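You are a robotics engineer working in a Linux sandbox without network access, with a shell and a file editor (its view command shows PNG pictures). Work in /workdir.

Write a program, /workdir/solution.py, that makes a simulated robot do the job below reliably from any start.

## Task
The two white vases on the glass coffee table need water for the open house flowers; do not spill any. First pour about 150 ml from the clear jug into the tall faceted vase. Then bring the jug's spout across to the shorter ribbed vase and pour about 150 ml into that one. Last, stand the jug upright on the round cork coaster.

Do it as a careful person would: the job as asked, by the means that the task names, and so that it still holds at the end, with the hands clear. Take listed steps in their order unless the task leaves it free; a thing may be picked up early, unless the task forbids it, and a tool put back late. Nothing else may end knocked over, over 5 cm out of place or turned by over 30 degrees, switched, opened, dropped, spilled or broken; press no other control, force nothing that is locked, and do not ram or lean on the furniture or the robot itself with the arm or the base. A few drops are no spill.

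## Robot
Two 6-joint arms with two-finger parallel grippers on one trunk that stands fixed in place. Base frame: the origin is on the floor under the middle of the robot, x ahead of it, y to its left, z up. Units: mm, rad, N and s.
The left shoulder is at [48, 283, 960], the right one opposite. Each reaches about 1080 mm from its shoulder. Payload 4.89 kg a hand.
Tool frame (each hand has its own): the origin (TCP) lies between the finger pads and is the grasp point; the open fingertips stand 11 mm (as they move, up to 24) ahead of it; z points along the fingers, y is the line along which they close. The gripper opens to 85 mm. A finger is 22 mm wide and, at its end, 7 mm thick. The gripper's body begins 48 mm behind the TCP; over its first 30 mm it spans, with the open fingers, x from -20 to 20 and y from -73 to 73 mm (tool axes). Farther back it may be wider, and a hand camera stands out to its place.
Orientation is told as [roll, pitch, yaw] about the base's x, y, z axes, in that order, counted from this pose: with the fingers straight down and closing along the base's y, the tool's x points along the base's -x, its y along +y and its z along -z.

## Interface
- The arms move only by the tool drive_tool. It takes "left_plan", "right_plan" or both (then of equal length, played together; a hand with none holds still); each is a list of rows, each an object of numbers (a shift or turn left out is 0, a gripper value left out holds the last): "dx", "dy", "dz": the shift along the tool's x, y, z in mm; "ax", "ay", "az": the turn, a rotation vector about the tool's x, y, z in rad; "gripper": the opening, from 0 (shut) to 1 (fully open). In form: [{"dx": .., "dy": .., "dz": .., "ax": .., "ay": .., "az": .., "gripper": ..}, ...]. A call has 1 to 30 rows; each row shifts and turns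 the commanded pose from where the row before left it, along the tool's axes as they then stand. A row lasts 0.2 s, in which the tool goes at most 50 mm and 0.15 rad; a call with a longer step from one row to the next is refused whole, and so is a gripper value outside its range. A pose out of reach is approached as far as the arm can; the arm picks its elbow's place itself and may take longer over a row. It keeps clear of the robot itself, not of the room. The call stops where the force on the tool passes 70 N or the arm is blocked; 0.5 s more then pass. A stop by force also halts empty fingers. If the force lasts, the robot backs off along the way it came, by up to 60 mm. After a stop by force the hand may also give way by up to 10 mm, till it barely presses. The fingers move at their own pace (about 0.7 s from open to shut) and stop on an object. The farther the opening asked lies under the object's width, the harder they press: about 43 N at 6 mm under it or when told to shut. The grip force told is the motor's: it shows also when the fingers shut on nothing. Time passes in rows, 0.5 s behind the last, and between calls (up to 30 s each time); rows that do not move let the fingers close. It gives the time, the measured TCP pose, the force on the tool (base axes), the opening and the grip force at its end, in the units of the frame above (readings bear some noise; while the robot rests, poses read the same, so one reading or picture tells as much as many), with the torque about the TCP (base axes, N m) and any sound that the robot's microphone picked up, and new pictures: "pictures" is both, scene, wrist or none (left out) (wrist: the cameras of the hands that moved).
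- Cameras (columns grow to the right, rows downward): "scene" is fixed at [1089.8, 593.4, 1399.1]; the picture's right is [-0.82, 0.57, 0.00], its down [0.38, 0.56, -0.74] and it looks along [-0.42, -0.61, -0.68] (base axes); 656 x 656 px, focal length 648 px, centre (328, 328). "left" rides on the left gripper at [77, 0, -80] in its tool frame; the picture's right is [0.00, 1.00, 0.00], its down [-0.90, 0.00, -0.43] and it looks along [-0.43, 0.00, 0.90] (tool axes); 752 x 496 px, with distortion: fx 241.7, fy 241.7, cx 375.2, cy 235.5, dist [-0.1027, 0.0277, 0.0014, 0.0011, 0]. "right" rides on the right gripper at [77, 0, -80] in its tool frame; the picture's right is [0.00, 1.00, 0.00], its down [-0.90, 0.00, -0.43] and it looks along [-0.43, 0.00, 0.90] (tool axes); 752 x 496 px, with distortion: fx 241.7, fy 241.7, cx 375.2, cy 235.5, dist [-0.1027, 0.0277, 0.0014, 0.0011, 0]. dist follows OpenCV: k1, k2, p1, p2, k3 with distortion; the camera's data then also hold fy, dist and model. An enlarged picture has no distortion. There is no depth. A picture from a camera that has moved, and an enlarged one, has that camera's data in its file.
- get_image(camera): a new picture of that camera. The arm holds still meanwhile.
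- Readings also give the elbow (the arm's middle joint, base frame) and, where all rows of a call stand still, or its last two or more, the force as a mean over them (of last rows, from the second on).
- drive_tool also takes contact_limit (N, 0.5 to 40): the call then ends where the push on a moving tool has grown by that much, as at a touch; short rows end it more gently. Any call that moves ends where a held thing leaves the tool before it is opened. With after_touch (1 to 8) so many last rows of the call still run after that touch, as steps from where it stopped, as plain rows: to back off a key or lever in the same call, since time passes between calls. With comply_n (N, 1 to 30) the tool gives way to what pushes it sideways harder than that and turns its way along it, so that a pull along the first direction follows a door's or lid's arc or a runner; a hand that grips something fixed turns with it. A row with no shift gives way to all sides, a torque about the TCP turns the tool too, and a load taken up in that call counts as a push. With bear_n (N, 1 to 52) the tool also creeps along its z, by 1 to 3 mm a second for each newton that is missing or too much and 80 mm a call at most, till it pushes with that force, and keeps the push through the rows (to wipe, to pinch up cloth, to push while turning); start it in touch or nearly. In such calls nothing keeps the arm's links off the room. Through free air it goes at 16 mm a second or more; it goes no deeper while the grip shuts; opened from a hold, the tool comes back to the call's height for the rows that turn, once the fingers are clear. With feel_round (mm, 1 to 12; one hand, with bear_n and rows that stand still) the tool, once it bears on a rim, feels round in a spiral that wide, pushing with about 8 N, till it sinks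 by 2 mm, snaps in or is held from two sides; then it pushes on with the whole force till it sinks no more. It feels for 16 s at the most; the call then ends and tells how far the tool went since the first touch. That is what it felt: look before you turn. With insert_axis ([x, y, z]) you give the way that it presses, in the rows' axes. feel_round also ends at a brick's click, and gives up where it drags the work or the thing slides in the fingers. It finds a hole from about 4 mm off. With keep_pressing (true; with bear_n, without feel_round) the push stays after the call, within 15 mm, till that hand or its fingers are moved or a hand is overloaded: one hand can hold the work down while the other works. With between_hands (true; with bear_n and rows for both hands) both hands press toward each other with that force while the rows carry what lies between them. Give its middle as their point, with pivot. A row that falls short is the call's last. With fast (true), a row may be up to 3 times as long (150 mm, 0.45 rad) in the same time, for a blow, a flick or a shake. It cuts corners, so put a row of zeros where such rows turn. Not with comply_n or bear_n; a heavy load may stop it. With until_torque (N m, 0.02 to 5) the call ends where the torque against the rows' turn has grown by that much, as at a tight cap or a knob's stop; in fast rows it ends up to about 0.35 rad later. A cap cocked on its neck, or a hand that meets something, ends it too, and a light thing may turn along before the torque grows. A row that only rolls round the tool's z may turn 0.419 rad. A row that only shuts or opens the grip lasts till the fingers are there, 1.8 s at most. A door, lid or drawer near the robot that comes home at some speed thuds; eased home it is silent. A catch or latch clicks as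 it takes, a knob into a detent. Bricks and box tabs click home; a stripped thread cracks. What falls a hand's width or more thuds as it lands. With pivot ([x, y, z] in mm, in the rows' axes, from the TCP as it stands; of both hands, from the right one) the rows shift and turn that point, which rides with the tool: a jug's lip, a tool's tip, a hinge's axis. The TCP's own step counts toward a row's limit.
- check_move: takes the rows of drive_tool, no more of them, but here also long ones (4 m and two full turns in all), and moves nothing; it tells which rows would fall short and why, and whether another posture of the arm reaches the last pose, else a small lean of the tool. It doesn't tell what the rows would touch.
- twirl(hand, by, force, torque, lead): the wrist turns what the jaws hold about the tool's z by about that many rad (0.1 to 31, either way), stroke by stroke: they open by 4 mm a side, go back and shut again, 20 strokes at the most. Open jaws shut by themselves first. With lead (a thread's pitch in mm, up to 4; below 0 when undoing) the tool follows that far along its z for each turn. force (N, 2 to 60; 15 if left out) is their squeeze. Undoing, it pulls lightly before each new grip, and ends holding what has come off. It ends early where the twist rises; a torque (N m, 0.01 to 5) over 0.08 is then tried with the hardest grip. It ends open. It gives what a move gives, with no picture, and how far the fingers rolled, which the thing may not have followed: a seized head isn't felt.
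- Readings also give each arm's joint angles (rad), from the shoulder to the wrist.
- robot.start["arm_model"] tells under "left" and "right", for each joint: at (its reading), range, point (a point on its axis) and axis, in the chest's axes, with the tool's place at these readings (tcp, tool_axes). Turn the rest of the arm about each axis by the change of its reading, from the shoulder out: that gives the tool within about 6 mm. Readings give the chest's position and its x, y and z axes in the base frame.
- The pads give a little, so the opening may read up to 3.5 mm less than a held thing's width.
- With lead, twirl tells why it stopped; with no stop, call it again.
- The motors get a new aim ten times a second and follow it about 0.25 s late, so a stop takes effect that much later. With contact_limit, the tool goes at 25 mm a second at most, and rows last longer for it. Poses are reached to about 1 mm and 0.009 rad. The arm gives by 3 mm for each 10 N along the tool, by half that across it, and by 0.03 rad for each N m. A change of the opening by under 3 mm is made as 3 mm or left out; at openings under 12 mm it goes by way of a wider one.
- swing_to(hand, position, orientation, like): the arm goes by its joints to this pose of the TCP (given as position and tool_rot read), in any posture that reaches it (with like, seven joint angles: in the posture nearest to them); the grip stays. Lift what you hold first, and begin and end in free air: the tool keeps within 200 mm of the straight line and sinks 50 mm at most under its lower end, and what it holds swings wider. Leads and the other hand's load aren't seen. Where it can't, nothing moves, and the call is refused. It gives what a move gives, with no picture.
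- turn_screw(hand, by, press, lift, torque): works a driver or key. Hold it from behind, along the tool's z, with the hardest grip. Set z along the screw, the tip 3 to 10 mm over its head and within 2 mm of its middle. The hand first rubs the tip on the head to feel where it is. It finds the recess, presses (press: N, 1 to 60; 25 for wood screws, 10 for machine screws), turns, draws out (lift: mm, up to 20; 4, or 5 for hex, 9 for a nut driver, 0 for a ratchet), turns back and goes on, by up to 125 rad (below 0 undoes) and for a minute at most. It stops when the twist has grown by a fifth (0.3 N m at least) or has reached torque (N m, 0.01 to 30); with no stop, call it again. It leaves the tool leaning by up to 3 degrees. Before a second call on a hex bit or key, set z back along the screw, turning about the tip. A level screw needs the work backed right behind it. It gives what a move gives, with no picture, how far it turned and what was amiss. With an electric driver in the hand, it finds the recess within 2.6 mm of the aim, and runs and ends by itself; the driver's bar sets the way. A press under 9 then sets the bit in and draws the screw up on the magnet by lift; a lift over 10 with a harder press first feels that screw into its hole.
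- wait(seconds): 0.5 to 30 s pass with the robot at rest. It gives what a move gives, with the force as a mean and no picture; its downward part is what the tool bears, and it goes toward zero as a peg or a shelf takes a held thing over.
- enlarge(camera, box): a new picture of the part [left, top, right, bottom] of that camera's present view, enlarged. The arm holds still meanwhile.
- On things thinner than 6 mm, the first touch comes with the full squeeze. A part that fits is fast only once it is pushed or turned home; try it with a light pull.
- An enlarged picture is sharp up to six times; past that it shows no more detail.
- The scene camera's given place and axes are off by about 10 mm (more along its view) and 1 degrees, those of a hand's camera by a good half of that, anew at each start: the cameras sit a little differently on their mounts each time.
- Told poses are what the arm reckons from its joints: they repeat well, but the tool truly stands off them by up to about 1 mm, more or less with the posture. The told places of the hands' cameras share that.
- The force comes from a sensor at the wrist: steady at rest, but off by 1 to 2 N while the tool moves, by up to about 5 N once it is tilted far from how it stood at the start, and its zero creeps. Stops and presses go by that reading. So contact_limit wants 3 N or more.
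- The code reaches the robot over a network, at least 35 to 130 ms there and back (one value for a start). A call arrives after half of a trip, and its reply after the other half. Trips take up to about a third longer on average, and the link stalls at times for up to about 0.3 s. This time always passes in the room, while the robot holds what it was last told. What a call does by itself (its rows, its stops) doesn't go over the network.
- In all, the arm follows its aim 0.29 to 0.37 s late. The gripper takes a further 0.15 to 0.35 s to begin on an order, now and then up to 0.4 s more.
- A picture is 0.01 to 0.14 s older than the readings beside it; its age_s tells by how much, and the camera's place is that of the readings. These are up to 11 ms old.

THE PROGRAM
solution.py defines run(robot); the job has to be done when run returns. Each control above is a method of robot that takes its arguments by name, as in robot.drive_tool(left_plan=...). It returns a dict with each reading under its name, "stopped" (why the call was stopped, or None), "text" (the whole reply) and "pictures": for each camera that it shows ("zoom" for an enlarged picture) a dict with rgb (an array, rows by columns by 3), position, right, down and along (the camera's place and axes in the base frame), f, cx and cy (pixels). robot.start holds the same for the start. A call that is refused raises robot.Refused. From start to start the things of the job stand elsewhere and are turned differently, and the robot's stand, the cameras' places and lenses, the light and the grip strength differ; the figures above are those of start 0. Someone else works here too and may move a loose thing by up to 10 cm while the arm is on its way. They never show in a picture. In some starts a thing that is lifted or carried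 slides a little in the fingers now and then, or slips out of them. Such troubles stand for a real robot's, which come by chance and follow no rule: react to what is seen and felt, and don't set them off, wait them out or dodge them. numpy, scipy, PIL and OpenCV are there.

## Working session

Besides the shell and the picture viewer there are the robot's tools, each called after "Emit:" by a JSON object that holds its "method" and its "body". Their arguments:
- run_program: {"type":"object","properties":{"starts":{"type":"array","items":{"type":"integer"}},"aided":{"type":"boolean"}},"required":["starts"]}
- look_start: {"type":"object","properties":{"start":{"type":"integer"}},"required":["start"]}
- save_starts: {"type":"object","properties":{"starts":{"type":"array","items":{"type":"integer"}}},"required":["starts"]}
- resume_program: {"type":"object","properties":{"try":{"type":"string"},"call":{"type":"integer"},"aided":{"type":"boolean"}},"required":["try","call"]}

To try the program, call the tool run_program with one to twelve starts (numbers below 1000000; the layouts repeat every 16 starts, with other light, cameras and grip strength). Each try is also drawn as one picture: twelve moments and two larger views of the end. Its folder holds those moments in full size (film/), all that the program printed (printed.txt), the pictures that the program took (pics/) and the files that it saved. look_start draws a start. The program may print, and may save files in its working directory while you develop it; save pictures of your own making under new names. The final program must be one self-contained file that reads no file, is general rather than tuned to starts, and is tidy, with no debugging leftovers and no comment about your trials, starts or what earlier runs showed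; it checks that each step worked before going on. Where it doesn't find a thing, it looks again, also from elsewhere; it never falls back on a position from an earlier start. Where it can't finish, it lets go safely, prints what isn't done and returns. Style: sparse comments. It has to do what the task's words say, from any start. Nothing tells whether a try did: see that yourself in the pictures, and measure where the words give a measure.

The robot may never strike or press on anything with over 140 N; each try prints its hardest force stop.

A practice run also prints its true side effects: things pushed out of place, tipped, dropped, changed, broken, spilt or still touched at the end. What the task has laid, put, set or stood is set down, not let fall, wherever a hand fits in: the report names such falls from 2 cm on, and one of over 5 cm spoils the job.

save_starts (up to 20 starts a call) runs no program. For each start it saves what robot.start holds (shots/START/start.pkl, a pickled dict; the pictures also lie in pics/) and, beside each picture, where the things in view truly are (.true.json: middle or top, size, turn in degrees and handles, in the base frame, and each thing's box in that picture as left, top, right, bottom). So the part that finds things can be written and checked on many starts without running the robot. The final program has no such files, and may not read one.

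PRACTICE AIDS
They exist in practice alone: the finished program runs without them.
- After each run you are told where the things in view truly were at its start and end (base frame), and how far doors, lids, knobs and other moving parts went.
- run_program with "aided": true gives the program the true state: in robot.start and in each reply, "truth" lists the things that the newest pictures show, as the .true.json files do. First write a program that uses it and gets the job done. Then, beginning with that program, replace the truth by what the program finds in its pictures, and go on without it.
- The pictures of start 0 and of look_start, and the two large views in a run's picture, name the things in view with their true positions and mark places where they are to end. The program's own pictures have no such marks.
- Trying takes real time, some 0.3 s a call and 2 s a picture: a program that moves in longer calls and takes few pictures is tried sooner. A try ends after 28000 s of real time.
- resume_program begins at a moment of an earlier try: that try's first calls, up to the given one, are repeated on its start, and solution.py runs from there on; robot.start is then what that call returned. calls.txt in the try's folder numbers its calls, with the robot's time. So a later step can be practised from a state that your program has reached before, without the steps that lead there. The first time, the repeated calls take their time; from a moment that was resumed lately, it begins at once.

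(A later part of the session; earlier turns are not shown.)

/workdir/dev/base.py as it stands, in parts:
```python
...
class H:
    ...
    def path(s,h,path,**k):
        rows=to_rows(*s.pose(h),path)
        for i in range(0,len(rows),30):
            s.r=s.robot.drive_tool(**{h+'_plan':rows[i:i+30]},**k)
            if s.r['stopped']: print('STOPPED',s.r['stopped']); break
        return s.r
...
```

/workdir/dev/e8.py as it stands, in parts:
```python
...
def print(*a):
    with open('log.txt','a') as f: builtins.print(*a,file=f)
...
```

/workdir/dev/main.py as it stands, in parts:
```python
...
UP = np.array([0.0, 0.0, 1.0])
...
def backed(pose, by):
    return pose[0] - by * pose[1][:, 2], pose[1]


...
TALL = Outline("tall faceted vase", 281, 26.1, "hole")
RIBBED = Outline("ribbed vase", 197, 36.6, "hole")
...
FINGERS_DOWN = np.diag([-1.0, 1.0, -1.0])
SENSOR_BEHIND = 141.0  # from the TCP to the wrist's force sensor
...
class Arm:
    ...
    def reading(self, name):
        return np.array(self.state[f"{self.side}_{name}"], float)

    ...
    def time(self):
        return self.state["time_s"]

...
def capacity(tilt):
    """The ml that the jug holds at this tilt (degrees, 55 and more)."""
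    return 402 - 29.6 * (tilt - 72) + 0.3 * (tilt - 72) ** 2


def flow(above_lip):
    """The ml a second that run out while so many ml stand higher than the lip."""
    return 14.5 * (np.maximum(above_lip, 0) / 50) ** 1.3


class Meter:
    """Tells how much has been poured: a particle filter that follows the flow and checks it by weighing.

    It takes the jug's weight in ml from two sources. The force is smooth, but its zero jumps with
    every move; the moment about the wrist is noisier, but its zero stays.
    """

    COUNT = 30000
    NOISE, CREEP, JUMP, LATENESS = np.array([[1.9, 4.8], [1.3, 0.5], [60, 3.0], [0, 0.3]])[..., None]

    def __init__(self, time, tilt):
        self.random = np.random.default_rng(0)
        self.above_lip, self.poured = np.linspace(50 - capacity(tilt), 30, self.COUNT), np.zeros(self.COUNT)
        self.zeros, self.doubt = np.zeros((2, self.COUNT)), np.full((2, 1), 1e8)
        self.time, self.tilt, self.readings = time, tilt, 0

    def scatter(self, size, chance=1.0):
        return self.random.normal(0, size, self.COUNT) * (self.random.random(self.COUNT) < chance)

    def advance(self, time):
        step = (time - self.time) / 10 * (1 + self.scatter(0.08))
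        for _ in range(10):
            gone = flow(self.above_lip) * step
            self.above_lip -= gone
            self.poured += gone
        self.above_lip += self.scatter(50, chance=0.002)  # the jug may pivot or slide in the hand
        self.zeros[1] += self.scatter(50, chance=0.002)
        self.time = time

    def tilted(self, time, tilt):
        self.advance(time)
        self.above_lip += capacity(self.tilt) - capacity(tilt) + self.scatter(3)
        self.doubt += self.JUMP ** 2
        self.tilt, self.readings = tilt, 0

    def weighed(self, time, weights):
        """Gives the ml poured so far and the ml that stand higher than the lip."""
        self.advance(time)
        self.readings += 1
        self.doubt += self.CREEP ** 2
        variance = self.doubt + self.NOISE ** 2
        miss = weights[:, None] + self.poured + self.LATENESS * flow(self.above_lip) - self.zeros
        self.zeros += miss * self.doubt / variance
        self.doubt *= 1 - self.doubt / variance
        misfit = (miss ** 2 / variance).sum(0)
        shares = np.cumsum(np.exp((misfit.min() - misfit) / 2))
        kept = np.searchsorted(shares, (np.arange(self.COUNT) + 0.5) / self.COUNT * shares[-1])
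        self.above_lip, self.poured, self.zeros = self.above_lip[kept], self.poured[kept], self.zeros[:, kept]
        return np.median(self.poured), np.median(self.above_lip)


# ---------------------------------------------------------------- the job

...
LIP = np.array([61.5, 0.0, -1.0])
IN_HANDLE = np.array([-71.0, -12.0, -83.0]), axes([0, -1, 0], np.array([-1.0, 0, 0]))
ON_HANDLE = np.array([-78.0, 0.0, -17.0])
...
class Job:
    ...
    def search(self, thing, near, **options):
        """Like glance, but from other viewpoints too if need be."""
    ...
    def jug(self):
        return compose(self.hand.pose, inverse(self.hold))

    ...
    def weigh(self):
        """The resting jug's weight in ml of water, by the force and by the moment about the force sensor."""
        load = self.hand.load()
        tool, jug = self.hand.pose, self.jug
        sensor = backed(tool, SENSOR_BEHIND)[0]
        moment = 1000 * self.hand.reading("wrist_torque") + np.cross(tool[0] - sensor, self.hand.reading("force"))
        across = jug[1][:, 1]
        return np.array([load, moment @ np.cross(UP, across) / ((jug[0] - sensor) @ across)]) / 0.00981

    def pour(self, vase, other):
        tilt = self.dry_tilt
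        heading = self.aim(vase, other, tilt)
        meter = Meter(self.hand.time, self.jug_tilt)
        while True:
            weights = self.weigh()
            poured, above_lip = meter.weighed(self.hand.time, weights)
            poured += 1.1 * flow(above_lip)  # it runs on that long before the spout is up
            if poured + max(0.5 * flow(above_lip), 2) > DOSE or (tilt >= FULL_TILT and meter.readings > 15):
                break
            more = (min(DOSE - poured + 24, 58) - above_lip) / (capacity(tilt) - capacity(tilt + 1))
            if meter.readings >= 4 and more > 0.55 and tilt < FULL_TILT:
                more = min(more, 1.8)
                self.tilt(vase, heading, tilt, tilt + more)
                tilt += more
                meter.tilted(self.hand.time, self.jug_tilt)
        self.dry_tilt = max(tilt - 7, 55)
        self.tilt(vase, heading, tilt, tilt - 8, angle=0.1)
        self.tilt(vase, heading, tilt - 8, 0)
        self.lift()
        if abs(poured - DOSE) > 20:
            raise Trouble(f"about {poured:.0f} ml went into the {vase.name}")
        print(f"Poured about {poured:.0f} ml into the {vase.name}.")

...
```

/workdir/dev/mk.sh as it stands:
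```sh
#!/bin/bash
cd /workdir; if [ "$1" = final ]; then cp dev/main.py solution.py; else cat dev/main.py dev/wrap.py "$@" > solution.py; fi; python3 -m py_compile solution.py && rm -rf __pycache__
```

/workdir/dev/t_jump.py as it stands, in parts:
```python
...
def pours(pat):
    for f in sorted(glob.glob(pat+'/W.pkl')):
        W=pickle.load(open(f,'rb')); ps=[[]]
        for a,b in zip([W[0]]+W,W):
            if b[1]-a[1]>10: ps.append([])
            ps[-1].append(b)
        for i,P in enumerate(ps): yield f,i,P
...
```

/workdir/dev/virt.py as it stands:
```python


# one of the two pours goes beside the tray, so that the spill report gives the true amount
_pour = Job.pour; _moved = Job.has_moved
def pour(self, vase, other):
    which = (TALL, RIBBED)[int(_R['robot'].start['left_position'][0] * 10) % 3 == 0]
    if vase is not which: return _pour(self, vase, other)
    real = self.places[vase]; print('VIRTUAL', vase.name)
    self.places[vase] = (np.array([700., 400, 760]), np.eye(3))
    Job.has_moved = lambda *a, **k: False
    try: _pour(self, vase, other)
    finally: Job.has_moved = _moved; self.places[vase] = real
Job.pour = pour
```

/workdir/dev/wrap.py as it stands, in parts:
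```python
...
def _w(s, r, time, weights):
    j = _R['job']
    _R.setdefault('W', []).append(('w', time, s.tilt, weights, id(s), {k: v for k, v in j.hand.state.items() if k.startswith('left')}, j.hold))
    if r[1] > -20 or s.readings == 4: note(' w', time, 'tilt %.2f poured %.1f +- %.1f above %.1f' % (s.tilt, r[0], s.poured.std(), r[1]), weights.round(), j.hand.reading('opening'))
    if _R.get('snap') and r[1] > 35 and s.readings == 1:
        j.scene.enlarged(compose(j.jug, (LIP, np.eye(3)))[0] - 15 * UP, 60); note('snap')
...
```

```bash
cd /workdir && python3 - <<'E'
s=open('dev/main.py').read()
def rep(a,b):
    global s
    assert s.count(a)==1,(s.count(a),a)
    s=s.replace(a,b)
a=s.index('class Meter:'); b=s.index('# ---------------------------------------------------------------- the job')
s=s[:a]+'''class Meter:
    """Tells how much has been poured: a particle filter that follows the flow and checks it by weighing.

    The jug is weighed by the force and by its moment about the wrist. Each particle tracks the sensor's
    errors, in ml: the force's zero, which is lost with every move; the moment's zero; what the last
    move added to that; and its drift for each degree of tilt.
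    """

    COUNT = 30000
    SOURCES = np.array([[1.0, 0, 0, 0], [0, 1, 1, 0]])
    NOISE = np.diag([1.9, 4.8]) ** 2
    CREEP = np.diag([1.3, 0.5, 0, 0]) ** 2
    JUMP = np.diag([60, 0.5, 5.5, 0.05]) ** 2

    def __init__(self, time, tilt):
        self.random = np.random.default_rng(0)
        self.above_lip, self.poured = np.linspace(50 - capacity(tilt), 30, self.COUNT), np.zeros(self.COUNT)
        self.errors, self.doubt = np.zeros((4, self.COUNT)), np.diag([1e4, 1e4, 5.5, 0.7]) ** 2
        self.time, self.tilt, self.readings = time, tilt, 0

    def scatter(self, size, chance=1.0):
        return self.random.normal(0, size, self.COUNT) * (self.random.random(self.COUNT) < chance)

    def advance(self, time):
        step = (time - self.time) / 10 * (1 + self.scatter(0.08))
        for _ in range(10):
            gone = flow(self.above_lip) * step
            self.above_lip -= gone
            self.poured += gone
        self.above_lip += self.scatter(50, chance=0.001)  # the jug may pivot or slide in the hand
        self.errors[1] += self.scatter(50, chance=0.001)
        self.time = time

    def tilted(self, time, tilt):
        self.advance(time)
        self.above_lip += capacity(self.tilt) - capacity(tilt) + self.scatter(3)
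        carry = np.array([[1, 0, 0, 0], [0, 1, 0, tilt - self.tilt], [0, 0, 0, 0], [0, 0, 0, 1]])
        self.errors, self.doubt = carry @ self.errors, carry @ self.doubt @ carry.T + self.JUMP
        self.tilt, self.readings = tilt, 0

    def weighed(self, time, weights):
        """Gives the ml poured so far and the ml that stand higher than the lip."""
        self.advance(time)
        self.readings += 1
        self.doubt += self.CREEP
        gone = self.poured + np.outer([0, 0.3], flow(self.above_lip))  # the moment is read 0.3 s later
        miss = weights[:, None] + gone - self.SOURCES @ self.errors
        trust = np.linalg.inv(self.SOURCES @ self.doubt @ self.SOURCES.T + self.NOISE)
        gain = self.doubt @ self.SOURCES.T @ trust
        self.errors += gain @ miss
        self.doubt -= gain @ self.SOURCES @ self.doubt
        misfit = (miss * (trust @ miss)).sum(0)
        shares = np.cumsum(np.exp((misfit.min() - misfit) / 2))
        kept = np.searchsorted(shares, (np.arange(self.COUNT) + 0.5) / self.COUNT * shares[-1])
        self.above_lip, self.poured, self.errors = self.above_lip[kept], self.poured[kept], self.errors[:, kept]
        return np.median(self.poured), np.median(self.above_lip)


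'''+s[b:]
rep('''        tool, jug = self.hand.pose, self.jug
        sensor = backed(tool, SENSOR_BEHIND)[0]
        moment = 1000 * self.hand.reading("wrist_torque") + np.cross(tool[0] - sensor, self.hand.reading("force"))
        across = jug[1][:, 1]
        return np.array([load, moment @ np.cross(UP, across) / ((jug[0] - sensor) @ across)]) / 0.00981
''','''        tool, (rim, rotation) = self.hand.pose, self.jug
        sensor = backed(tool, SENSOR_BEHIND)[0]
        moment = 1000 * self.hand.reading("wrist_torque") + np.cross(tool[0] - sensor, self.hand.reading("force"))
        axis = np.cross(UP, rotation[:, 1])
        lever = np.cross(UP, rim + rotation @ CENTRE_OF_MASS - sensor) @ axis
        return np.array([load, moment @ axis / lever]) / 0.00981
''')
rep('''IN_HANDLE = np''','''CENTRE_OF_MASS = np.array([10.0, 0.0, -125.0])
IN_HANDLE = np''')
rep('max(tilt - 7, 55)','max(tilt - 13, 55)')
open('dev/main.py','w').write(s)
E
cat > dev/t_meter.py <<'E'
import pickle,numpy as np,sys,glob,re
sys.path.insert(0,'dev')
from main import *
from t_jump import pours
np.set_printoptions(precision=1,suppress=True,linewidth=200)
def reweigh(r):
    j=Job.__new__(Job); j.hand=Arm.__new__(Arm); j.hand.side='left'; j.hand.state=r[5]; j.hold=r[6]; j.hand.load=lambda:-r[5]['left_mean force'][2]
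    return j.weigh()
TRUE={(44,0):155,(45,0):157,(46,0):154,(47,0):156,(48,1):144,(49,0):146}
try: exec(open('dev/true.txt').read())
except FileNotFoundError: pass
E=[]
for f,i,P in pours(sys.argv[1]):
    out=[]
    for seed in range(3):
        m=Meter(P[0][1]-1.1,P[0][2]); m.random=np.random.default_rng(seed)
        for r in P:
            if r[0]=='m': m.tilted(r[1],r[2])
            else: p,x=m.weighed(r[1],reweigh(r))
        out.append(p+1.1*flow(x))
    t=TRUE.get((int(re.search(r'start(\d+)',f)[1]),i))
    print(f,i,np.array(out),'sd %.1f slope %.2f flow %.1f'%(m.poured.std(),m.errors[3].mean(),flow(x)),t or '')
    if t: E.append(t-np.mean(out))
print(np.array(E),np.mean(E),np.std(E))
E
python3 dev/t_meter.py 'runs/017_*'
cat > dev/t_sim.py <<'E'
import sys; sys.path.insert(0,'dev')
from main import *
import main, time as T
class Fake(Job):
    def __init__(s,seed,kick=0,slide=0):
        s.r=r=np.random.default_rng(seed); s.hand=s; s.time=0.; s.dry_tilt=55.; s.th=55.; s.k=np.exp(r.normal(0,.08)); s.sl=np.exp(r.normal(0,.03))
        s.V=r.uniform(380,680); s.V0=s.V; s.slope=r.normal(0,.8); s.zf=0; s.zm=0; s.jf=s.jm=0; s.off=0; s.kick=kick; s.slide=slide; s.when=r.uniform(0,130); s.tt=s.th
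    def run(s,dt):
        for _ in range(10): s.V-=s.k*flow(s.V-400-s.sl*(capacity(s.tt+s.off)-400))*dt/10
        s.time+=dt
        if s.V0-s.V>s.when: s.off+=s.kick; s.zm+=s.slide; s.when=1e9
    def aim(s,*a): return 0
    def lift(s): pass
    @property
    def jug_tilt(s): return s.th
    def tilt(s,v,h,a,b,angle=0):
        s.run(.8); s.th=b-abs(s.r.normal(0,.35)); s.tt=s.th+s.r.normal(0,.08); s.run(.3); s.jf=s.r.normal(0,29); s.jm=s.r.normal(0,5.7)
    def weigh(s):
        r=s.r; s.run(.8); s.zf+=r.normal(0,1.3); s.zm+=r.normal(0,.5); f=s.V+s.zf+s.jf+r.normal(0,1.9); s.run(.3)
        return np.array([f+1000,s.V+s.zm+s.jm+s.slope*s.th+r.normal(0,4.8)+900])
main.print=lambda *a:None
for kick,slide in((0,0),(2,0),(-2,0),(0,35),(0,-35)):
    out=[];t0=T.time()
    for seed in range(40):
        f=Fake(seed,kick,slide)
        try: f.pour(TALL,RIBBED)
        except Trouble: pass
        out.append((f.V0-f.V,f.time))
    o=np.array(out); print(kick,slide,o.mean(0).round(1),o.std(0).round(1),o.min(0).round(),o.max(0).round(),round((T.time()-t0)/40,2))
E
python3 dev/t_sim.py
```

```text
runs/017_start44/W.pkl 0 [151.3 150.8 150.7] sd 5.5 slope -0.12 flow 6.3 155
runs/017_start44/W.pkl 1 [145.8 146.1 145.7] sd 6.0 slope -0.32 flow 1.9 
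runs/017_start45/W.pkl 0 [150.2 150.1 150.3] sd 5.4 slope 0.00 flow 4.9 157
runs/017_start45/W.pkl 1 [150.9 150.9 150.7] sd 5.4 slope -0.08 flow 10.0 
runs/017_start46/W.pkl 0 [151.  153.6 158.5] sd 10.8 slope 0.15 flow 5.5 154
runs/017_start46/W.pkl 1 [124.1 124.4 123.8] sd 5.1 slope -0.09 flow 9.6 
runs/017_start47/W.pkl 0 [156.3 156.3 156.1] sd 5.9 slope 0.16 flow 6.5 156
runs/017_start47/W.pkl 1 [146.4 146.6 146.8] sd 5.8 slope 0.09 flow 3.6 
runs/017_start48/W.pkl 0 [159.9 160.  160. ] sd 5.6 slope 1.35 flow 6.9 
runs/017_start48/W.pkl 1 [144.1 144.4 144. ] sd 5.4 slope 0.16 flow 12.4 144
runs/017_start49/W.pkl 0 [153.3 152.9 153.1] sd 5.6 slope 0.62 flow 11.3 146
runs/017_start49/W.pkl 1 [147.5 147.8 147.4] sd 5.8 slope 0.24 flow 8.8 
[ 4.1  6.8 -0.4 -0.3 -0.1 -7.1] 0.49778592508323527 4.312735055074039
0 0 [150.4  68.4] [7.1 8.9] [133.  53.] [171.  81.] 0.38
2 0 [151.2  62.9] [16.3 10. ] [117.  48.] [191.  80.] 0.36
-2 0 [151.5  73.9] [11.2  9. ] [127.  59.] [179.  90.] 0.4
0 35 [154.1  68.6] [12.7  8.9] [128.  53.] [178.  82.] 0.38
0 -35 [145.2  67.5] [13.   9.4] [102.  53.] [174.  81.] 0.38
```

```bash
cd /workdir && grep -a "^ w\|^heading" runs/017_start46/log.txt; python3 - <<'E'
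import sys; sys.path.insert(0,'dev')
from t_jump import *
for f,i,P in pours('runs/017_start46'):
    if i==1:
        for r in P:
            print(r[0],r[1],round(r[2],2),*( (r[3].round(),r[5]['left_wrist_torque'],r[5]['left_force'],r[5]['left_tool_rot'],r[5]['left_opening']) if r[0]=='w' else ()))
E
```

```text
heading 50.0
 w 83.5 tilt 54.22 poured 0.0 +- 0.2 above -483.4 [1351. 1448.] 75.6
 w 89.6 tilt 56.93 poured 10.8 +- 6.0 above 7.6 [1315. 1434.] 75.6
 w 91.9 tilt 58.24 poured 24.7 +- 9.6 above 39.6 [1366. 1428.] 75.6
 w 95.4 tilt 58.24 poured 0.0 +- 5.4 above -295.9 [1365. 1429.] 75.6
 w 101.4 tilt 59.63 poured 0.0 +- 0.4 above -357.4 [1351. 1432.] 75.6
 w 107.5 tilt 61.86 poured 0.0 +- 0.2 above -341.0 [1335. 1449.] 75.6
 w 113.5 tilt 63.34 poured 0.0 +- 2.3 above -278.3 [1329. 1437.] 75.6
 w 119.5 tilt 65.55 poured 0.0 +- 0.1 above -301.9 [1353. 1447.] 75.6
 w 125.5 tilt 67.04 poured 0.0 +- 0.4 above -280.8 [1384. 1440.] 75.6
 w 131.7 tilt 68.86 poured 0.0 +- 0.3 above -250.7 [1339. 1446.] 75.6
 w 137.7 tilt 70.44 poured 0.0 +- 0.2 above -226.9 [1341. 1452.] 75.6
 w 140.2 tilt 72.51 poured 13.0 +- 5.5 above 35.7 [1376. 1426.] 75.6
 w 141.4 tilt 72.51 poured 8.5 +- 6.3 above 13.3 [1371. 1437.] 75.6
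 w 142.5 tilt 72.51 poured 12.9 +- 4.9 above 12.0 [1365. 1438.] 75.6
 w 143.7 tilt 72.51 poured 17.2 +- 3.9 above 10.4 [1362. 1427.] 75.6
 w 146.0 tilt 74.49 poured 41.5 +- 4.6 above 45.8 [1293. 1395.] 75.6
 w 147.1 tilt 74.49 poured 53.1 +- 4.7 above 33.8 [1279. 1390.] 75.6
 w 148.3 tilt 74.49 poured 60.6 +- 4.6 above 24.9 [1268. 1390.] 75.6
 w 149.4 tilt 74.49 poured 70.7 +- 5.4 above 20.0 [1258. 1357.] 75.6
 w 151.7 tilt 75.50 poured 87.1 +- 5.3 above 32.4 [1243. 1355.] 75.6
 w 152.9 tilt 75.50 poured 102.9 +- 10.2 above 26.8 [1231. 1325.] 75.6
 w 154.1 tilt 75.50 poured 103.8 +- 9.2 above 19.1 [1227. 1332.] 75.6
 w 155.2 tilt 75.50 poured 105.2 +- 7.1 above 14.6 [1226. 1331.] 75.6
 w 157.5 tilt 77.24 poured 125.2 +- 8.4 above 42.7 [1226. 1298.] 75.6
 w 158.7 tilt 77.24 poured 136.6 +- 8.3 above 30.8 [1216. 1293.] 75.6
 w 159.8 tilt 77.24 poured 144.7 +- 8.8 above 23.7 [1207. 1281.] 75.6
heading 40.0
 w 200.8 tilt 69.10 poured 0.0 +- 0.5 above -216.5 [1255. 1305.] 75.6
 w 206.8 tilt 71.82 poured 0.0 +- 2.7 above -205.3 [1245. 1326.] 75.6
 w 209.4 tilt 73.86 poured 25.7 +- 2.5 above 44.1 [1259. 1298.] 75.6
 w 212.9 tilt 73.86 poured 0.0 +- 11.0 above -155.9 [1257. 1292.] 75.6
 w 218.9 tilt 75.35 poured 0.0 +- 5.2 above -108.5 [1274. 1320.] 76.0
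 w 221.6 tilt 77.42 poured 39.5 +- 21.1 above 36.7 [1226. 1283.] 76.0
 w 222.7 tilt 77.42 poured 54.4 +- 4.3 above 40.3 [1214. 1266.] 76.0
 w 223.8 tilt 77.42 poured 64.6 +- 1.5 above 30.3 [1203. 1257.] 76.0
 w 225.0 tilt 77.42 poured 72.1 +- 1.5 above 22.8 [1201. 1250.] 76.0
 w 227.4 tilt 78.33 poured 88.1 +- 3.0 above 29.2 [1177. 1243.] 76.0
 w 228.5 tilt 78.33 poured 95.9 +- 1.9 above 23.1 [1167. 1222.] 76.0
 w 229.7 tilt 78.33 poured 100.7 +- 2.2 above 17.4 [1163. 1232.] 76.0
 w 230.8 tilt 78.33 poured 103.8 +- 2.4 above 13.7 [1160. 1227.] 76.0
 w 233.2 tilt 80.81 poured 126.5 +- 5.3 above 49.4 [1120. 1213.] 76.0
 w 234.3 tilt 80.81 poured 138.1 +- 6.2 above 35.9 [1108. 1202.] 76.0
w 197.3 69.1 [1253. 1306.] [0.17, -0.35, -0.15] [0.7, 0.9, -12.4] [-1.501, 1.188, 0.782] 75.6
w 198.5 69.1 [1254. 1303.] [0.17, -0.33, -0.2] [1.3, 0.7, -12.3] [-1.501, 1.188, 0.782] 75.6
w 199.7 69.1 [1257. 1305.] [0.18, -0.34, -0.17] [0.9, 0.9, -12.3] [-1.501, 1.188, 0.782] 75.6
w 200.8 69.1 [1255. 1305.] [0.18, -0.34, -0.18] [1.1, 0.9, -12.3] [-1.501, 1.188, 0.782] 75.6
m 202.2 71.82
w 203.4 71.82 [1250. 1325.] [0.21, -0.34, -0.24] [0.9, 1.6, -12.3] [-1.513, 1.236, 0.77] 75.6
w 204.6 71.82 [1249. 1337.] [0.24, -0.33, -0.26] [1.1, 1.6, -12.2] [-1.513, 1.236, 0.77] 75.6
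w 205.7 71.82 [1248. 1326.] [0.22, -0.37, -0.26] [1.2, 1.5, -12.4] [-1.513, 1.236, 0.77] 75.6
w 206.8 71.82 [1245. 1326.] [0.21, -0.36, -0.27] [1.2, 1.6, -12.4] [-1.513, 1.236, 0.77] 75.6
m 208.2 73.86
w 209.4 73.86 [1259. 1298.] [0.18, -0.4, -0.21] [1.1, 1.2, -12.5] [-1.487, 1.271, 0.794] 75.6
w 210.6 73.86 [1259. 1304.] [0.22, -0.37, -0.15] [0.8, 0.9, -12.2] [-1.487, 1.271, 0.794] 75.6
w 211.7 73.86 [1258. 1298.] [0.21, -0.39, -0.19] [1.1, 1.0, -12.3] [-1.487, 1.271, 0.794] 75.6
w 212.9 73.86 [1257. 1292.] [0.21, -0.38, -0.15] [0.9, 0.8, -12.2] [-1.487, 1.271, 0.794] 75.6
m 214.2 75.35
w 215.4 75.35 [1272. 1315.] [0.23, -0.41, -0.2] [1.0, 1.2, -12.4] [-1.484, 1.297, 0.79] 76.0
w 216.6 75.35 [1273. 1326.] [0.22, -0.42, -0.21] [0.9, 1.3, -12.6] [-1.484, 1.297, 0.79] 76.0
w 217.7 75.35 [1276. 1325.] [0.23, -0.41, -0.17] [1.0, 0.9, -12.5] [-1.484, 1.297, 0.79] 76.0
w 218.9 75.35 [1274. 1320.] [0.21, -0.42, -0.24] [1.1, 1.4, -12.6] [-1.484, 1.297, 0.79] 76.0
m 220.4 77.42
w 221.6 77.42 [1226. 1283.] [0.25, -0.38, -0.18] [0.8, 1.2, -11.9] [-1.47, 1.334, 0.812] 76.0
w 222.7 77.42 [1214. 1266.] [0.25, -0.37, -0.21] [1.1, 1.1, -11.7] [-1.468, 1.334, 0.812] 76.0
w 223.8 77.42 [1203. 1257.] [0.25, -0.39, -0.2] [0.9, 1.3, -11.7] [-1.468, 1.334, 0.812] 76.0
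w 225.0 77.42 [1201. 1250.] [0.24, -0.39, -0.21] [1.0, 1.2, -11.7] [-1.468, 1.334, 0.812] 76.0
m 226.2 78.33
w 227.4 78.33 [1177. 1243.] [0.25, -0.37, -0.22] [1.2, 1.0, -11.5] [-1.473, 1.349, 0.808] 76.0
w 228.5 78.33 [1167. 1222.] [0.22, -0.4, -0.19] [0.9, 1.1, -11.6] [-1.473, 1.349, 0.808] 76.0
w 229.7 78.33 [1163. 1232.] [0.25, -0.35, -0.23] [1.1, 1.2, -11.3] [-1.473, 1.349, 0.808] 76.0
w 230.8 78.33 [1160. 1227.] [0.27, -0.34, -0.2] [0.9, 1.2, -11.1] [-1.473, 1.349, 0.808] 76.0
m 232.0 80.81
w 233.2 80.81 [1120. 1213.] [0.27, -0.37, -0.18] [0.8, 1.3, -11.1] [-1.41, 1.389, 0.869] 76.0
w 234.3 80.81 [1108. 1202.] [0.29, -0.35, -0.17] [0.6, 1.5, -10.8] [-1.41, 1.389, 0.869] 76.0
```

```bash
cd /workdir && python3 - <<'E'
import sys; sys.path.insert(0,'dev')
from t_jump import *
def reweigh(r):
    j=Job.__new__(Job); j.hand=Arm.__new__(Arm); j.hand.side='left'; j.hand.state=r[5]; j.hold=r[6]; j.hand.load=lambda:-r[5]['left_mean force'][2]
    return j.weigh()
acc={}
for f,i,P in pours('runs/017_*'):
    seg=[[]]
    for r in P:
        if r[0]=='m': seg.append([]); continue
        s=r[5]; R=Rotation.from_euler('xyz',s['left_tool_rot']).as_matrix()@FINGERS_DOWN
        M=np.array(s['left_wrist_torque'])+np.cross(.141*R[:,2],s['left_force'])
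        seg[-1].append(np.r_[reweigh(r),M[2]/.00127,s['left_mean force'][0]/.00981,s['left_mean force'][1]/.00981,(s['left_force'][0]-s['left_mean force'][0])/.00981])
    a=acc.setdefault(f,[[],[]]); d=seg[:-4]
    a[0]+=[np.var(s,0,ddof=1) for s in d]; a[1]+=list(np.diff([np.mean(s,0) for s in d],axis=0)**2/2)
for f,a in acc.items(): print(f,'within',np.sqrt(np.mean(a[0],0)),'between',np.sqrt(np.mean(a[1],0)))
E
```

```text
runs/017_start44/W.pkl within [ 1.77  4.42  4.83  2.17  1.75 14.  ] between [47.84  4.    4.43 22.66 32.46  6.79]
runs/017_start45/W.pkl within [ 1.94  5.34  5.29  1.93  1.58 13.84] between [21.57  4.85  5.05 39.61 24.7   4.94]
runs/017_start46/W.pkl within [ 2.21  5.16  5.56  2.5   2.09 16.59] between [17.31  8.21  6.95 23.55 21.63  7.8 ]
runs/017_start47/W.pkl within [ 1.36  4.98  4.12  1.39  1.3  13.56] between [34.24  4.67  2.15 40.99 28.57  6.22]
runs/017_start48/W.pkl within [ 2.31  4.27  4.9   2.13  1.97 13.19] between [34.87  7.08  6.84 17.79 23.77  3.56]
runs/017_start49/W.pkl within [ 1.85  5.43  4.98  1.63  1.69 14.35] between [20.45  6.27  5.88 14.4  17.22  6.4 ]
```

```bash
cd /workdir && python3 - <<'E'
s=open('dev/t_sim.py').read()
s=s[:s.index('main.print=')]
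s=s.replace("s.tt=s.th\n","s.tt=s.th; s.n=r.uniform(.6,1.6)\n",1).replace("s.jm=s.r.normal(0,5.7)","s.jm=s.r.normal(0,5.5*s.n)").replace("r.normal(0,1.3)","r.normal(0,1.2*s.n)")
s=s.replace("import main, time as T","import time as T").replace("from main import *","""src=open('dev/main.py').read()
for a in sys.argv[2:]:
    x,y=a.split('=>'); assert x in src,x; src=src.replace(x,y)
exec(src.replace('print(f"Poured','(f"Poured'))""")
s+='''
for kick,slide,n in((0,0,200),(2,0,40),(0,35,40)):
    out=[]
    for seed in range(n):
        f=Fake(seed,kick,slide)
        try: f.pour(TALL,RIBBED)
        except Trouble: pass
        out.append((f.V0-f.V,f.time))
    o=np.array(out); print(sys.argv[1],kick,slide,o.mean(0).round(1),o.std(0).round(1),o.min(0).round(),o.max(0).round())
'''
open('dev/t_sim.py','w').write(s)
E
export OMP_NUM_THREADS=1 OPENBLAS_NUM_THREADS=1
(python3 dev/t_sim.py base '5.5=>6.5'; python3 dev/t_sim.py nokick '5.5=>6.5' 'chance=0.001=>chance=0' ) > /tmp/a.txt & (python3 dev/t_sim.py k4 '5.5=>6.5' 'chance=0.001=>chance=0.0002'; python3 dev/t_sim.py nokick_end '5.5=>6.5' 'chance=0.001=>chance=0' 'poured + 24=>poured + 17' ) > /tmp/b.txt; wait; cat /tmp/a.txt /tmp/b.txt
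```

```text
base 0 0 [149.6  67.6] [7.3 8.6] [129.  53.] [170.  86.]
base 2 0 [149.6  62.8] [13.5  9.7] [119.  48.] [175.  78.]
base 0 35 [152.8  68.4] [13.   9.5] [126.  53.] [187.  81.]
nokick 0 0 [149.6  67.6] [7.2 8.5] [129.  53.] [170.  86.]
nokick 2 0 [177.8  64.9] [11.6  9.8] [133.  49.] [203.  81.]
nokick 0 35 [167.5  70.7] [9.5 9.3] [148.  54.] [187.  87.]
k4 0 0 [149.6  67.7] [7.1 8.5] [129.  53.] [170.  86.]
k4 2 0 [158.   63.7] [16.1 10. ] [115.  45.] [190.  79.]
k4 0 35 [159.5  69.4] [13.9  9.8] [136.  53.] [187.  86.]
nokick_end 0 0 [149.  69.] [6.2 8.6] [133.  53.] [165.  86.]
nokick_end 2 0 [178.2  66.2] [11.2 10.5] [133.  49.] [203.  88.]
nokick_end 0 35 [166.6  72.7] [8.9 9.1] [150.  56.] [184.  89.]
```

```bash
cd /workdir && sed -i 's/((0,0,200),(2,0,40),(0,35,40))/((0,0,300),)/' dev/t_sim.py; export OMP_NUM_THREADS=1 OPENBLAS_NUM_THREADS=1
(python3 dev/t_sim.py e17 '5.5=>6.5' 'poured + 24=>poured + 17'; python3 dev/t_sim.py e13 '5.5=>6.5' 'poured + 24=>poured + 13' 'more > 0.55=>more > 0.45' ) > /tmp/a.txt & (python3 dev/t_sim.py e17_5 '5.5=>6.5' 'poured + 24=>poured + 17' 'readings >= 4=>readings >= 6'; python3 dev/t_sim.py e17_small '5.5=>6.5' 'poured + 24, 58=>poured + 17, 46' 'min(more, 1.8)=>min(more, 1.3)' ) > /tmp/b.txt; wait; cat /tmp/a.txt /tmp/b.txt
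```

```text
e17 0 0 [149.4  68.8] [6.6 9.1] [132.  49.] [167.  88.]
e13 0 0 [149.4  69.8] [6.7 9.1] [131.  49.] [173.  90.]
e17_5 0 0 [148.6  90. ] [ 6.  12.5] [134.  66.] [171. 119.]
e17_small 0 0 [148.7  89.8] [ 6.3 11.7] [132.  68.] [175. 113.]
```

```bash
cd /workdir && sed -i 's/0\.5, 5\.5, 0\.05/0.5, 6.5, 0.05/; s/1e4, 1e4, 5\.5/1e4, 1e4, 6.5/; s/poured + 24, 58/poured + 17, 54/; s/meter.readings >= 4 and more > 0.55/meter.readings >= 5 and more > 0.45/; s/min(more, 1.8)/min(more, 1.7)/' dev/main.py && OMP_NUM_THREADS=1 python3 dev/t_sim.py now && sed -i 's/s.readings == 4/s.readings == 5/' dev/wrap.py && sed -i 's/% 3 == 0/% 2 == 0/' dev/virt.py && dev/mk.sh dev/virt.py
```

```text
now 0 0 [149.5  83.4] [ 6.7 11.2] [132.  63.] [170. 104.]
```

Emit:
{"method": "run_program", "body": {"starts": [50,51,52,53,54,55,56,57,58,59], "aided": true}}

```text
start 50: the program ran to its end; ended at 297 s after 239 calls; force stops 0; side effects: spilled 148 ml or g; something was spilt; picture: runs/018_start50/film.png
truly, at the start (base frame, mm): water jug middle [780.0, 324.0, 565.0], turned -90.0 degrees; tall faceted vase middle [1067.0, 305.0, 603.0], turned -90.0 degrees; ribbed vase middle [972.0, 194.0, 561.0], turned -90.0 degrees; coaster top [750.0, 85.0, 466.0], turned 5.0 degrees
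truly, at the end (base frame, mm): water jug middle [737.0, 67.0, 571.0], turned -126.0 degrees; tall faceted vase middle [1067.0, 305.0, 603.0], turned -90.0 degrees; ribbed vase middle [972.0, 194.0, 561.0], turned -90.0 degrees; coaster top [750.0, 85.0, 466.0], turned 4.0 degrees; coaster middle [750.0, 85.0, 463.0], turned 4.0 degrees
truly, parts that move: boxwood sprigs turns from -10 (shut) to 10 (open) degrees: 0 at the start, 0 to 0.2 on the way, 0.2 at the end
Poured about 150 ml into the tall faceted vase.
VIRTUAL ribbed vase
Poured about 147 ml into the ribbed vase.
The jug stands on the coaster.

start 51: the program ran to its end; ended at 410 s after 293 calls; force stops 0; side effects: spilled 148 ml or g; something was spilt; picture: runs/018_start51/film.png
truly, at the start (base frame, mm): water jug middle [601.0, 449.0, 565.0], turned 102.0 degrees; tall faceted vase middle [924.0, 157.0, 603.0], turned 6.0 degrees; ribbed vase middle [773.0, 76.0, 561.0], turned -90.0 degrees; coaster top [555.0, 28.0, 466.0], turned 17.0 degrees; boxwood sprigs middle [859.0, 446.0, 648.0], turned to 0.0 degrees (shut -10.0, open 10.0)
truly, at the end (base frame, mm): water jug middle [539.0, 10.0, 571.0], turned -135.0 degrees; tall faceted vase middle [924.0, 157.0, 603.0], turned 6.0 degrees; ribbed vase middle [773.0, 76.0, 561.0], turned -90.0 degrees; coaster top [555.0, 29.0, 466.0], turned 16.0 degrees; coaster middle [555.0, 29.0, 463.0], turned 16.0 degrees
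truly, parts that move: boxwood sprigs turns from -10 (shut) to 10 (open) degrees: 0 at the start, 0 to 0.2 on the way, 0.2 at the end
VIRTUAL tall faceted vase
Poured about 149 ml into the tall faceted vase.
Poured about 149 ml into the ribbed vase.
The jug stands on the coaster.

start 52: the program ran to its end; ended at 362 s after 263 calls; force stops 0; side effects: spilled 151 ml or g; something was spilt; picture: runs/018_start52/film.png
truly, at the start (base frame, mm): water jug middle [706.0, 233.0, 565.0], turned 6.0 degrees; tall faceted vase middle [1017.0, 13.0, 603.0], turned -90.0 degrees; ribbed vase middle [922.0, -98.0, 561.0], turned -90.0 degrees; coaster top [708.0, -285.0, 466.0], turned -177.0 degrees
truly, at the end (base frame, mm): water jug middle [702.0, -301.0, 571.0], turned -126.0 degrees; tall faceted vase middle [1017.0, 13.0, 603.0], turned -90.0 degrees; ribbed vase middle [922.0, -98.0, 561.0], turned -90.0 degrees; coaster top [708.0, -285.0, 466.0], turned -176.0 degrees; coaster middle [708.0, -285.0, 463.0], turned -176.0 degrees
truly, parts that move: boxwood sprigs turns from -10 (shut) to 10 (open) degrees: 0 at the start, 0 to 0.2 on the way, 0.2 at the end
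VIRTUAL tall faceted vase
Poured about 146 ml into the tall faceted vase.
Poured about 156 ml into the ribbed vase.
The jug stands on the coaster.

start 53: the program ran to its end; ended at 310 s after 236 calls; force stops 0; side effects: spilled 153 ml or g; something was spilt; picture: runs/018_start53/film.png
truly, at the start (base frame, mm): water jug middle [654.0, 206.0, 565.0], turned -90.0 degrees; tall faceted vase middle [941.0, 187.0, 603.0], turned -90.0 degrees; ribbed vase middle [846.0, 76.0, 561.0], turned -90.0 degrees; coaster top [621.0, -83.0, 466.0], turned -150.0 degrees
truly, at the end (base frame, mm): water jug middle [609.0, -102.0, 571.0], turned -126.0 degrees; tall faceted vase middle [941.0, 187.0, 603.0], turned -90.0 degrees; ribbed vase middle [846.0, 76.0, 561.0], turned -90.0 degrees; coaster top [621.0, -83.0, 466.0], turned -150.0 degrees; coaster middle [621.0, -83.0, 463.0], turned -150.0 degrees
truly, parts that move: boxwood sprigs turns from -10 (shut) to 10 (open) degrees: 0 at the start, 0 to 0.2 on the way, 0.2 at the end
Poured about 149 ml into the tall faceted vase.
VIRTUAL ribbed vase
Poured about 150 ml into the ribbed vase.
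The jug stands on the coaster.

start 54: the program ran to its end; ended at 310 s after 233 calls; force stops 0; side effects: spilled 153 ml or g; something was spilt; picture: runs/018_start54/film.png
truly, at the start (base frame, mm): water jug middle [599.0, 156.0, 565.0], turned -90.0 degrees; tall faceted vase middle [886.0, 137.0, 603.0], turned -90.0 degrees; ribbed vase middle [791.0, 26.0, 561.0], turned -90.0 degrees; coaster top [569.0, -40.0, 466.0], turned -90.0 degrees; boxwood sprigs middle [877.0, 396.0, 648.0], turned to 0.0 degrees (shut -10.0, open 10.0)
truly, at the end (base frame, mm): water jug middle [556.0, -55.0, 571.0], turned -135.0 degrees; tall faceted vase middle [886.0, 137.0, 603.0], turned -90.0 degrees; ribbed vase middle [791.0, 26.0, 561.0], turned -90.0 degrees; coaster top [569.0, -40.0, 466.0], turned -90.0 degrees; coaster middle [569.0, -40.0, 463.0], turned -90.0 degrees
truly, parts that move: boxwood sprigs turns from -10 (shut) to 10 (open) degrees: 0 at the start, 0 to 0.2 on the way, 0.2 at the end
Poured about 151 ml into the tall faceted vase.
VIRTUAL ribbed vase
Poured about 150 ml into the ribbed vase.
The jug stands on the coaster.

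start 55: the program ran to its end; ended at 337 s after 260 calls; force stops 0; side effects: spilled 152 ml or g; something was spilt; picture: runs/018_start55/film.png
truly, at the start (base frame, mm): water jug middle [778.0, 315.0, 565.0], turned -17.0 degrees; tall faceted vase middle [1045.0, 82.0, 603.0], turned -168.0 degrees; ribbed vase middle [918.0, -67.0, 561.0], turned -179.0 degrees; coaster top [698.0, -184.0, 466.0], turned 114.0 degrees
truly, at the end (base frame, mm): water jug middle [684.0, -202.0, 571.0], turned -125.0 degrees; tall faceted vase middle [1045.0, 82.0, 603.0], turned -168.0 degrees; ribbed vase middle [918.0, -67.0, 561.0], turned -179.0 degrees; coaster top [698.0, -184.0, 466.0], turned 114.0 degrees; coaster middle [698.0, -184.0, 463.0], turned 114.0 degrees
truly, parts that move: boxwood sprigs turns from -10 (shut) to 10 (open) degrees: 0 at the start, 0 to 0.2 on the way, 0.2 at the end
VIRTUAL tall faceted vase
Poured about 152 ml into the tall faceted vase.
Poured about 147 ml into the ribbed vase.
The jug stands on the coaster.

start 56: the program ran to its end; ended at 306 s after 244 calls; force stops 0; side effects: spilled 154 ml or g; something was spilt; picture: runs/018_start56/film.png
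truly, at the start (base frame, mm): water jug middle [715.0, 206.0, 565.0], turned -90.0 degrees; tall faceted vase middle [1002.0, 187.0, 603.0], turned -90.0 degrees; ribbed vase middle [907.0, 76.0, 561.0], turned -90.0 degrees; coaster top [680.0, -20.0, 466.0], turned 180.0 degrees
truly, at the end (base frame, mm): water jug middle [668.0, -38.0, 571.0], turned -125.0 degrees; tall faceted vase middle [1002.0, 187.0, 603.0], turned -90.0 degrees; ribbed vase middle [907.0, 76.0, 561.0], turned -90.0 degrees; coaster top [680.0, -20.0, 466.0], turned 180.0 degrees; coaster middle [680.0, -20.0, 463.0], turned 180.0 degrees
truly, parts that move: boxwood sprigs turns from -10 (shut) to 10 (open) degrees: 0 at the start, 0 to 0.1 on the way, 0.1 at the end
VIRTUAL tall faceted vase
Poured about 151 ml into the tall faceted vase.
Poured about 148 ml into the ribbed vase.
The jug stands on the coaster.

start 57: the program ran to its end; ended at 293 s after 235 calls; force stops 0; side effects: spilled 144 ml or g; something was spilt; picture: runs/018_start57/film.png
truly, at the start (base frame, mm): water jug middle [730.0, 292.0, 565.0], turned -90.0 degrees; tall faceted vase middle [1017.0, 273.0, 603.0], turned -90.0 degrees; ribbed vase middle [922.0, 162.0, 561.0], turned -90.0 degrees; coaster top [695.0, -18.0, 466.0], turned 3.0 degrees
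truly, at the end (base frame, mm): water jug middle [682.0, -37.0, 571.0], turned -126.0 degrees; tall faceted vase middle [1017.0, 273.0, 603.0], turned -90.0 degrees; ribbed vase middle [922.0, 162.0, 561.0], turned -90.0 degrees; coaster top [696.0, -17.0, 466.0], turned 3.0 degrees; coaster middle [696.0, -17.0, 463.0], turned 3.0 degrees
truly, parts that move: boxwood sprigs turns from -10 (shut) to 10 (open) degrees: 0 at the start, 0 to 0.2 on the way, 0.2 at the end
Poured about 148 ml into the tall faceted vase.
VIRTUAL ribbed vase
Poured about 146 ml into the ribbed vase.
The jug stands on the coaster.

start 58: the program ran to its end; ended at 306 s after 233 calls; force stops 0; side effects: spilled 140 ml or g; something was spilt; picture: runs/018_start58/film.png
truly, at the start (base frame, mm): water jug middle [581.0, 206.0, 565.0], turned -90.0 degrees; tall faceted vase middle [868.0, 187.0, 603.0], turned -90.0 degrees; ribbed vase middle [773.0, 76.0, 561.0], turned -90.0 degrees; coaster top [553.0, 22.0, 466.0], turned 99.0 degrees; wire star middle [841.0, -195.0, 600.0], turned -90.0 degrees
truly, at the end (base frame, mm): water jug middle [538.0, 7.0, 571.0], turned -134.0 degrees; tall faceted vase middle [868.0, 187.0, 603.0], turned -90.0 degrees; ribbed vase middle [773.0, 76.0, 561.0], turned -90.0 degrees; coaster top [553.0, 22.0, 466.0], turned 99.0 degrees; coaster middle [553.0, 22.0, 463.0], turned 99.0 degrees
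truly, parts that move: boxwood sprigs turns from -10 (shut) to 10 (open) degrees: 0 at the start, 0 to 0.2 on the way, 0.2 at the end
VIRTUAL tall faceted vase
Poured about 149 ml into the tall faceted vase.
Poured about 150 ml into the ribbed vase.
The jug stands on the coaster.

start 59: the program ran to its end; ended at 292 s after 231 calls; force stops 0; side effects: spilled 147 ml or g; something was spilt; picture: runs/018_start59/film.png
truly, at the start (base frame, mm): water jug middle [730.0, 328.0, 565.0], turned -90.0 degrees; tall faceted vase middle [1017.0, 309.0, 603.0], turned -90.0 degrees; ribbed vase middle [922.0, 198.0, 561.0], turned -90.0 degrees; coaster top [706.0, 92.0, 466.0], turned -180.0 degrees
truly, at the end (base frame, mm): water jug middle [694.0, 74.0, 571.0], turned -126.0 degrees; tall faceted vase middle [1017.0, 309.0, 603.0], turned -90.0 degrees; ribbed vase middle [922.0, 198.0, 561.0], turned -90.0 degrees; coaster top [706.0, 92.0, 466.0], turned -180.0 degrees; coaster middle [706.0, 92.0, 463.0], turned -180.0 degrees
truly, parts that move: boxwood sprigs turns from -10 (shut) to 10 (open) degrees: 0 at the start, 0 to 0.1 on the way, 0.1 at the end
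VIRTUAL tall faceted vase
Poured about 146 ml into the tall faceted vase.
Poured about 157 ml into the ribbed vase.
The jug stands on the coaster.
```

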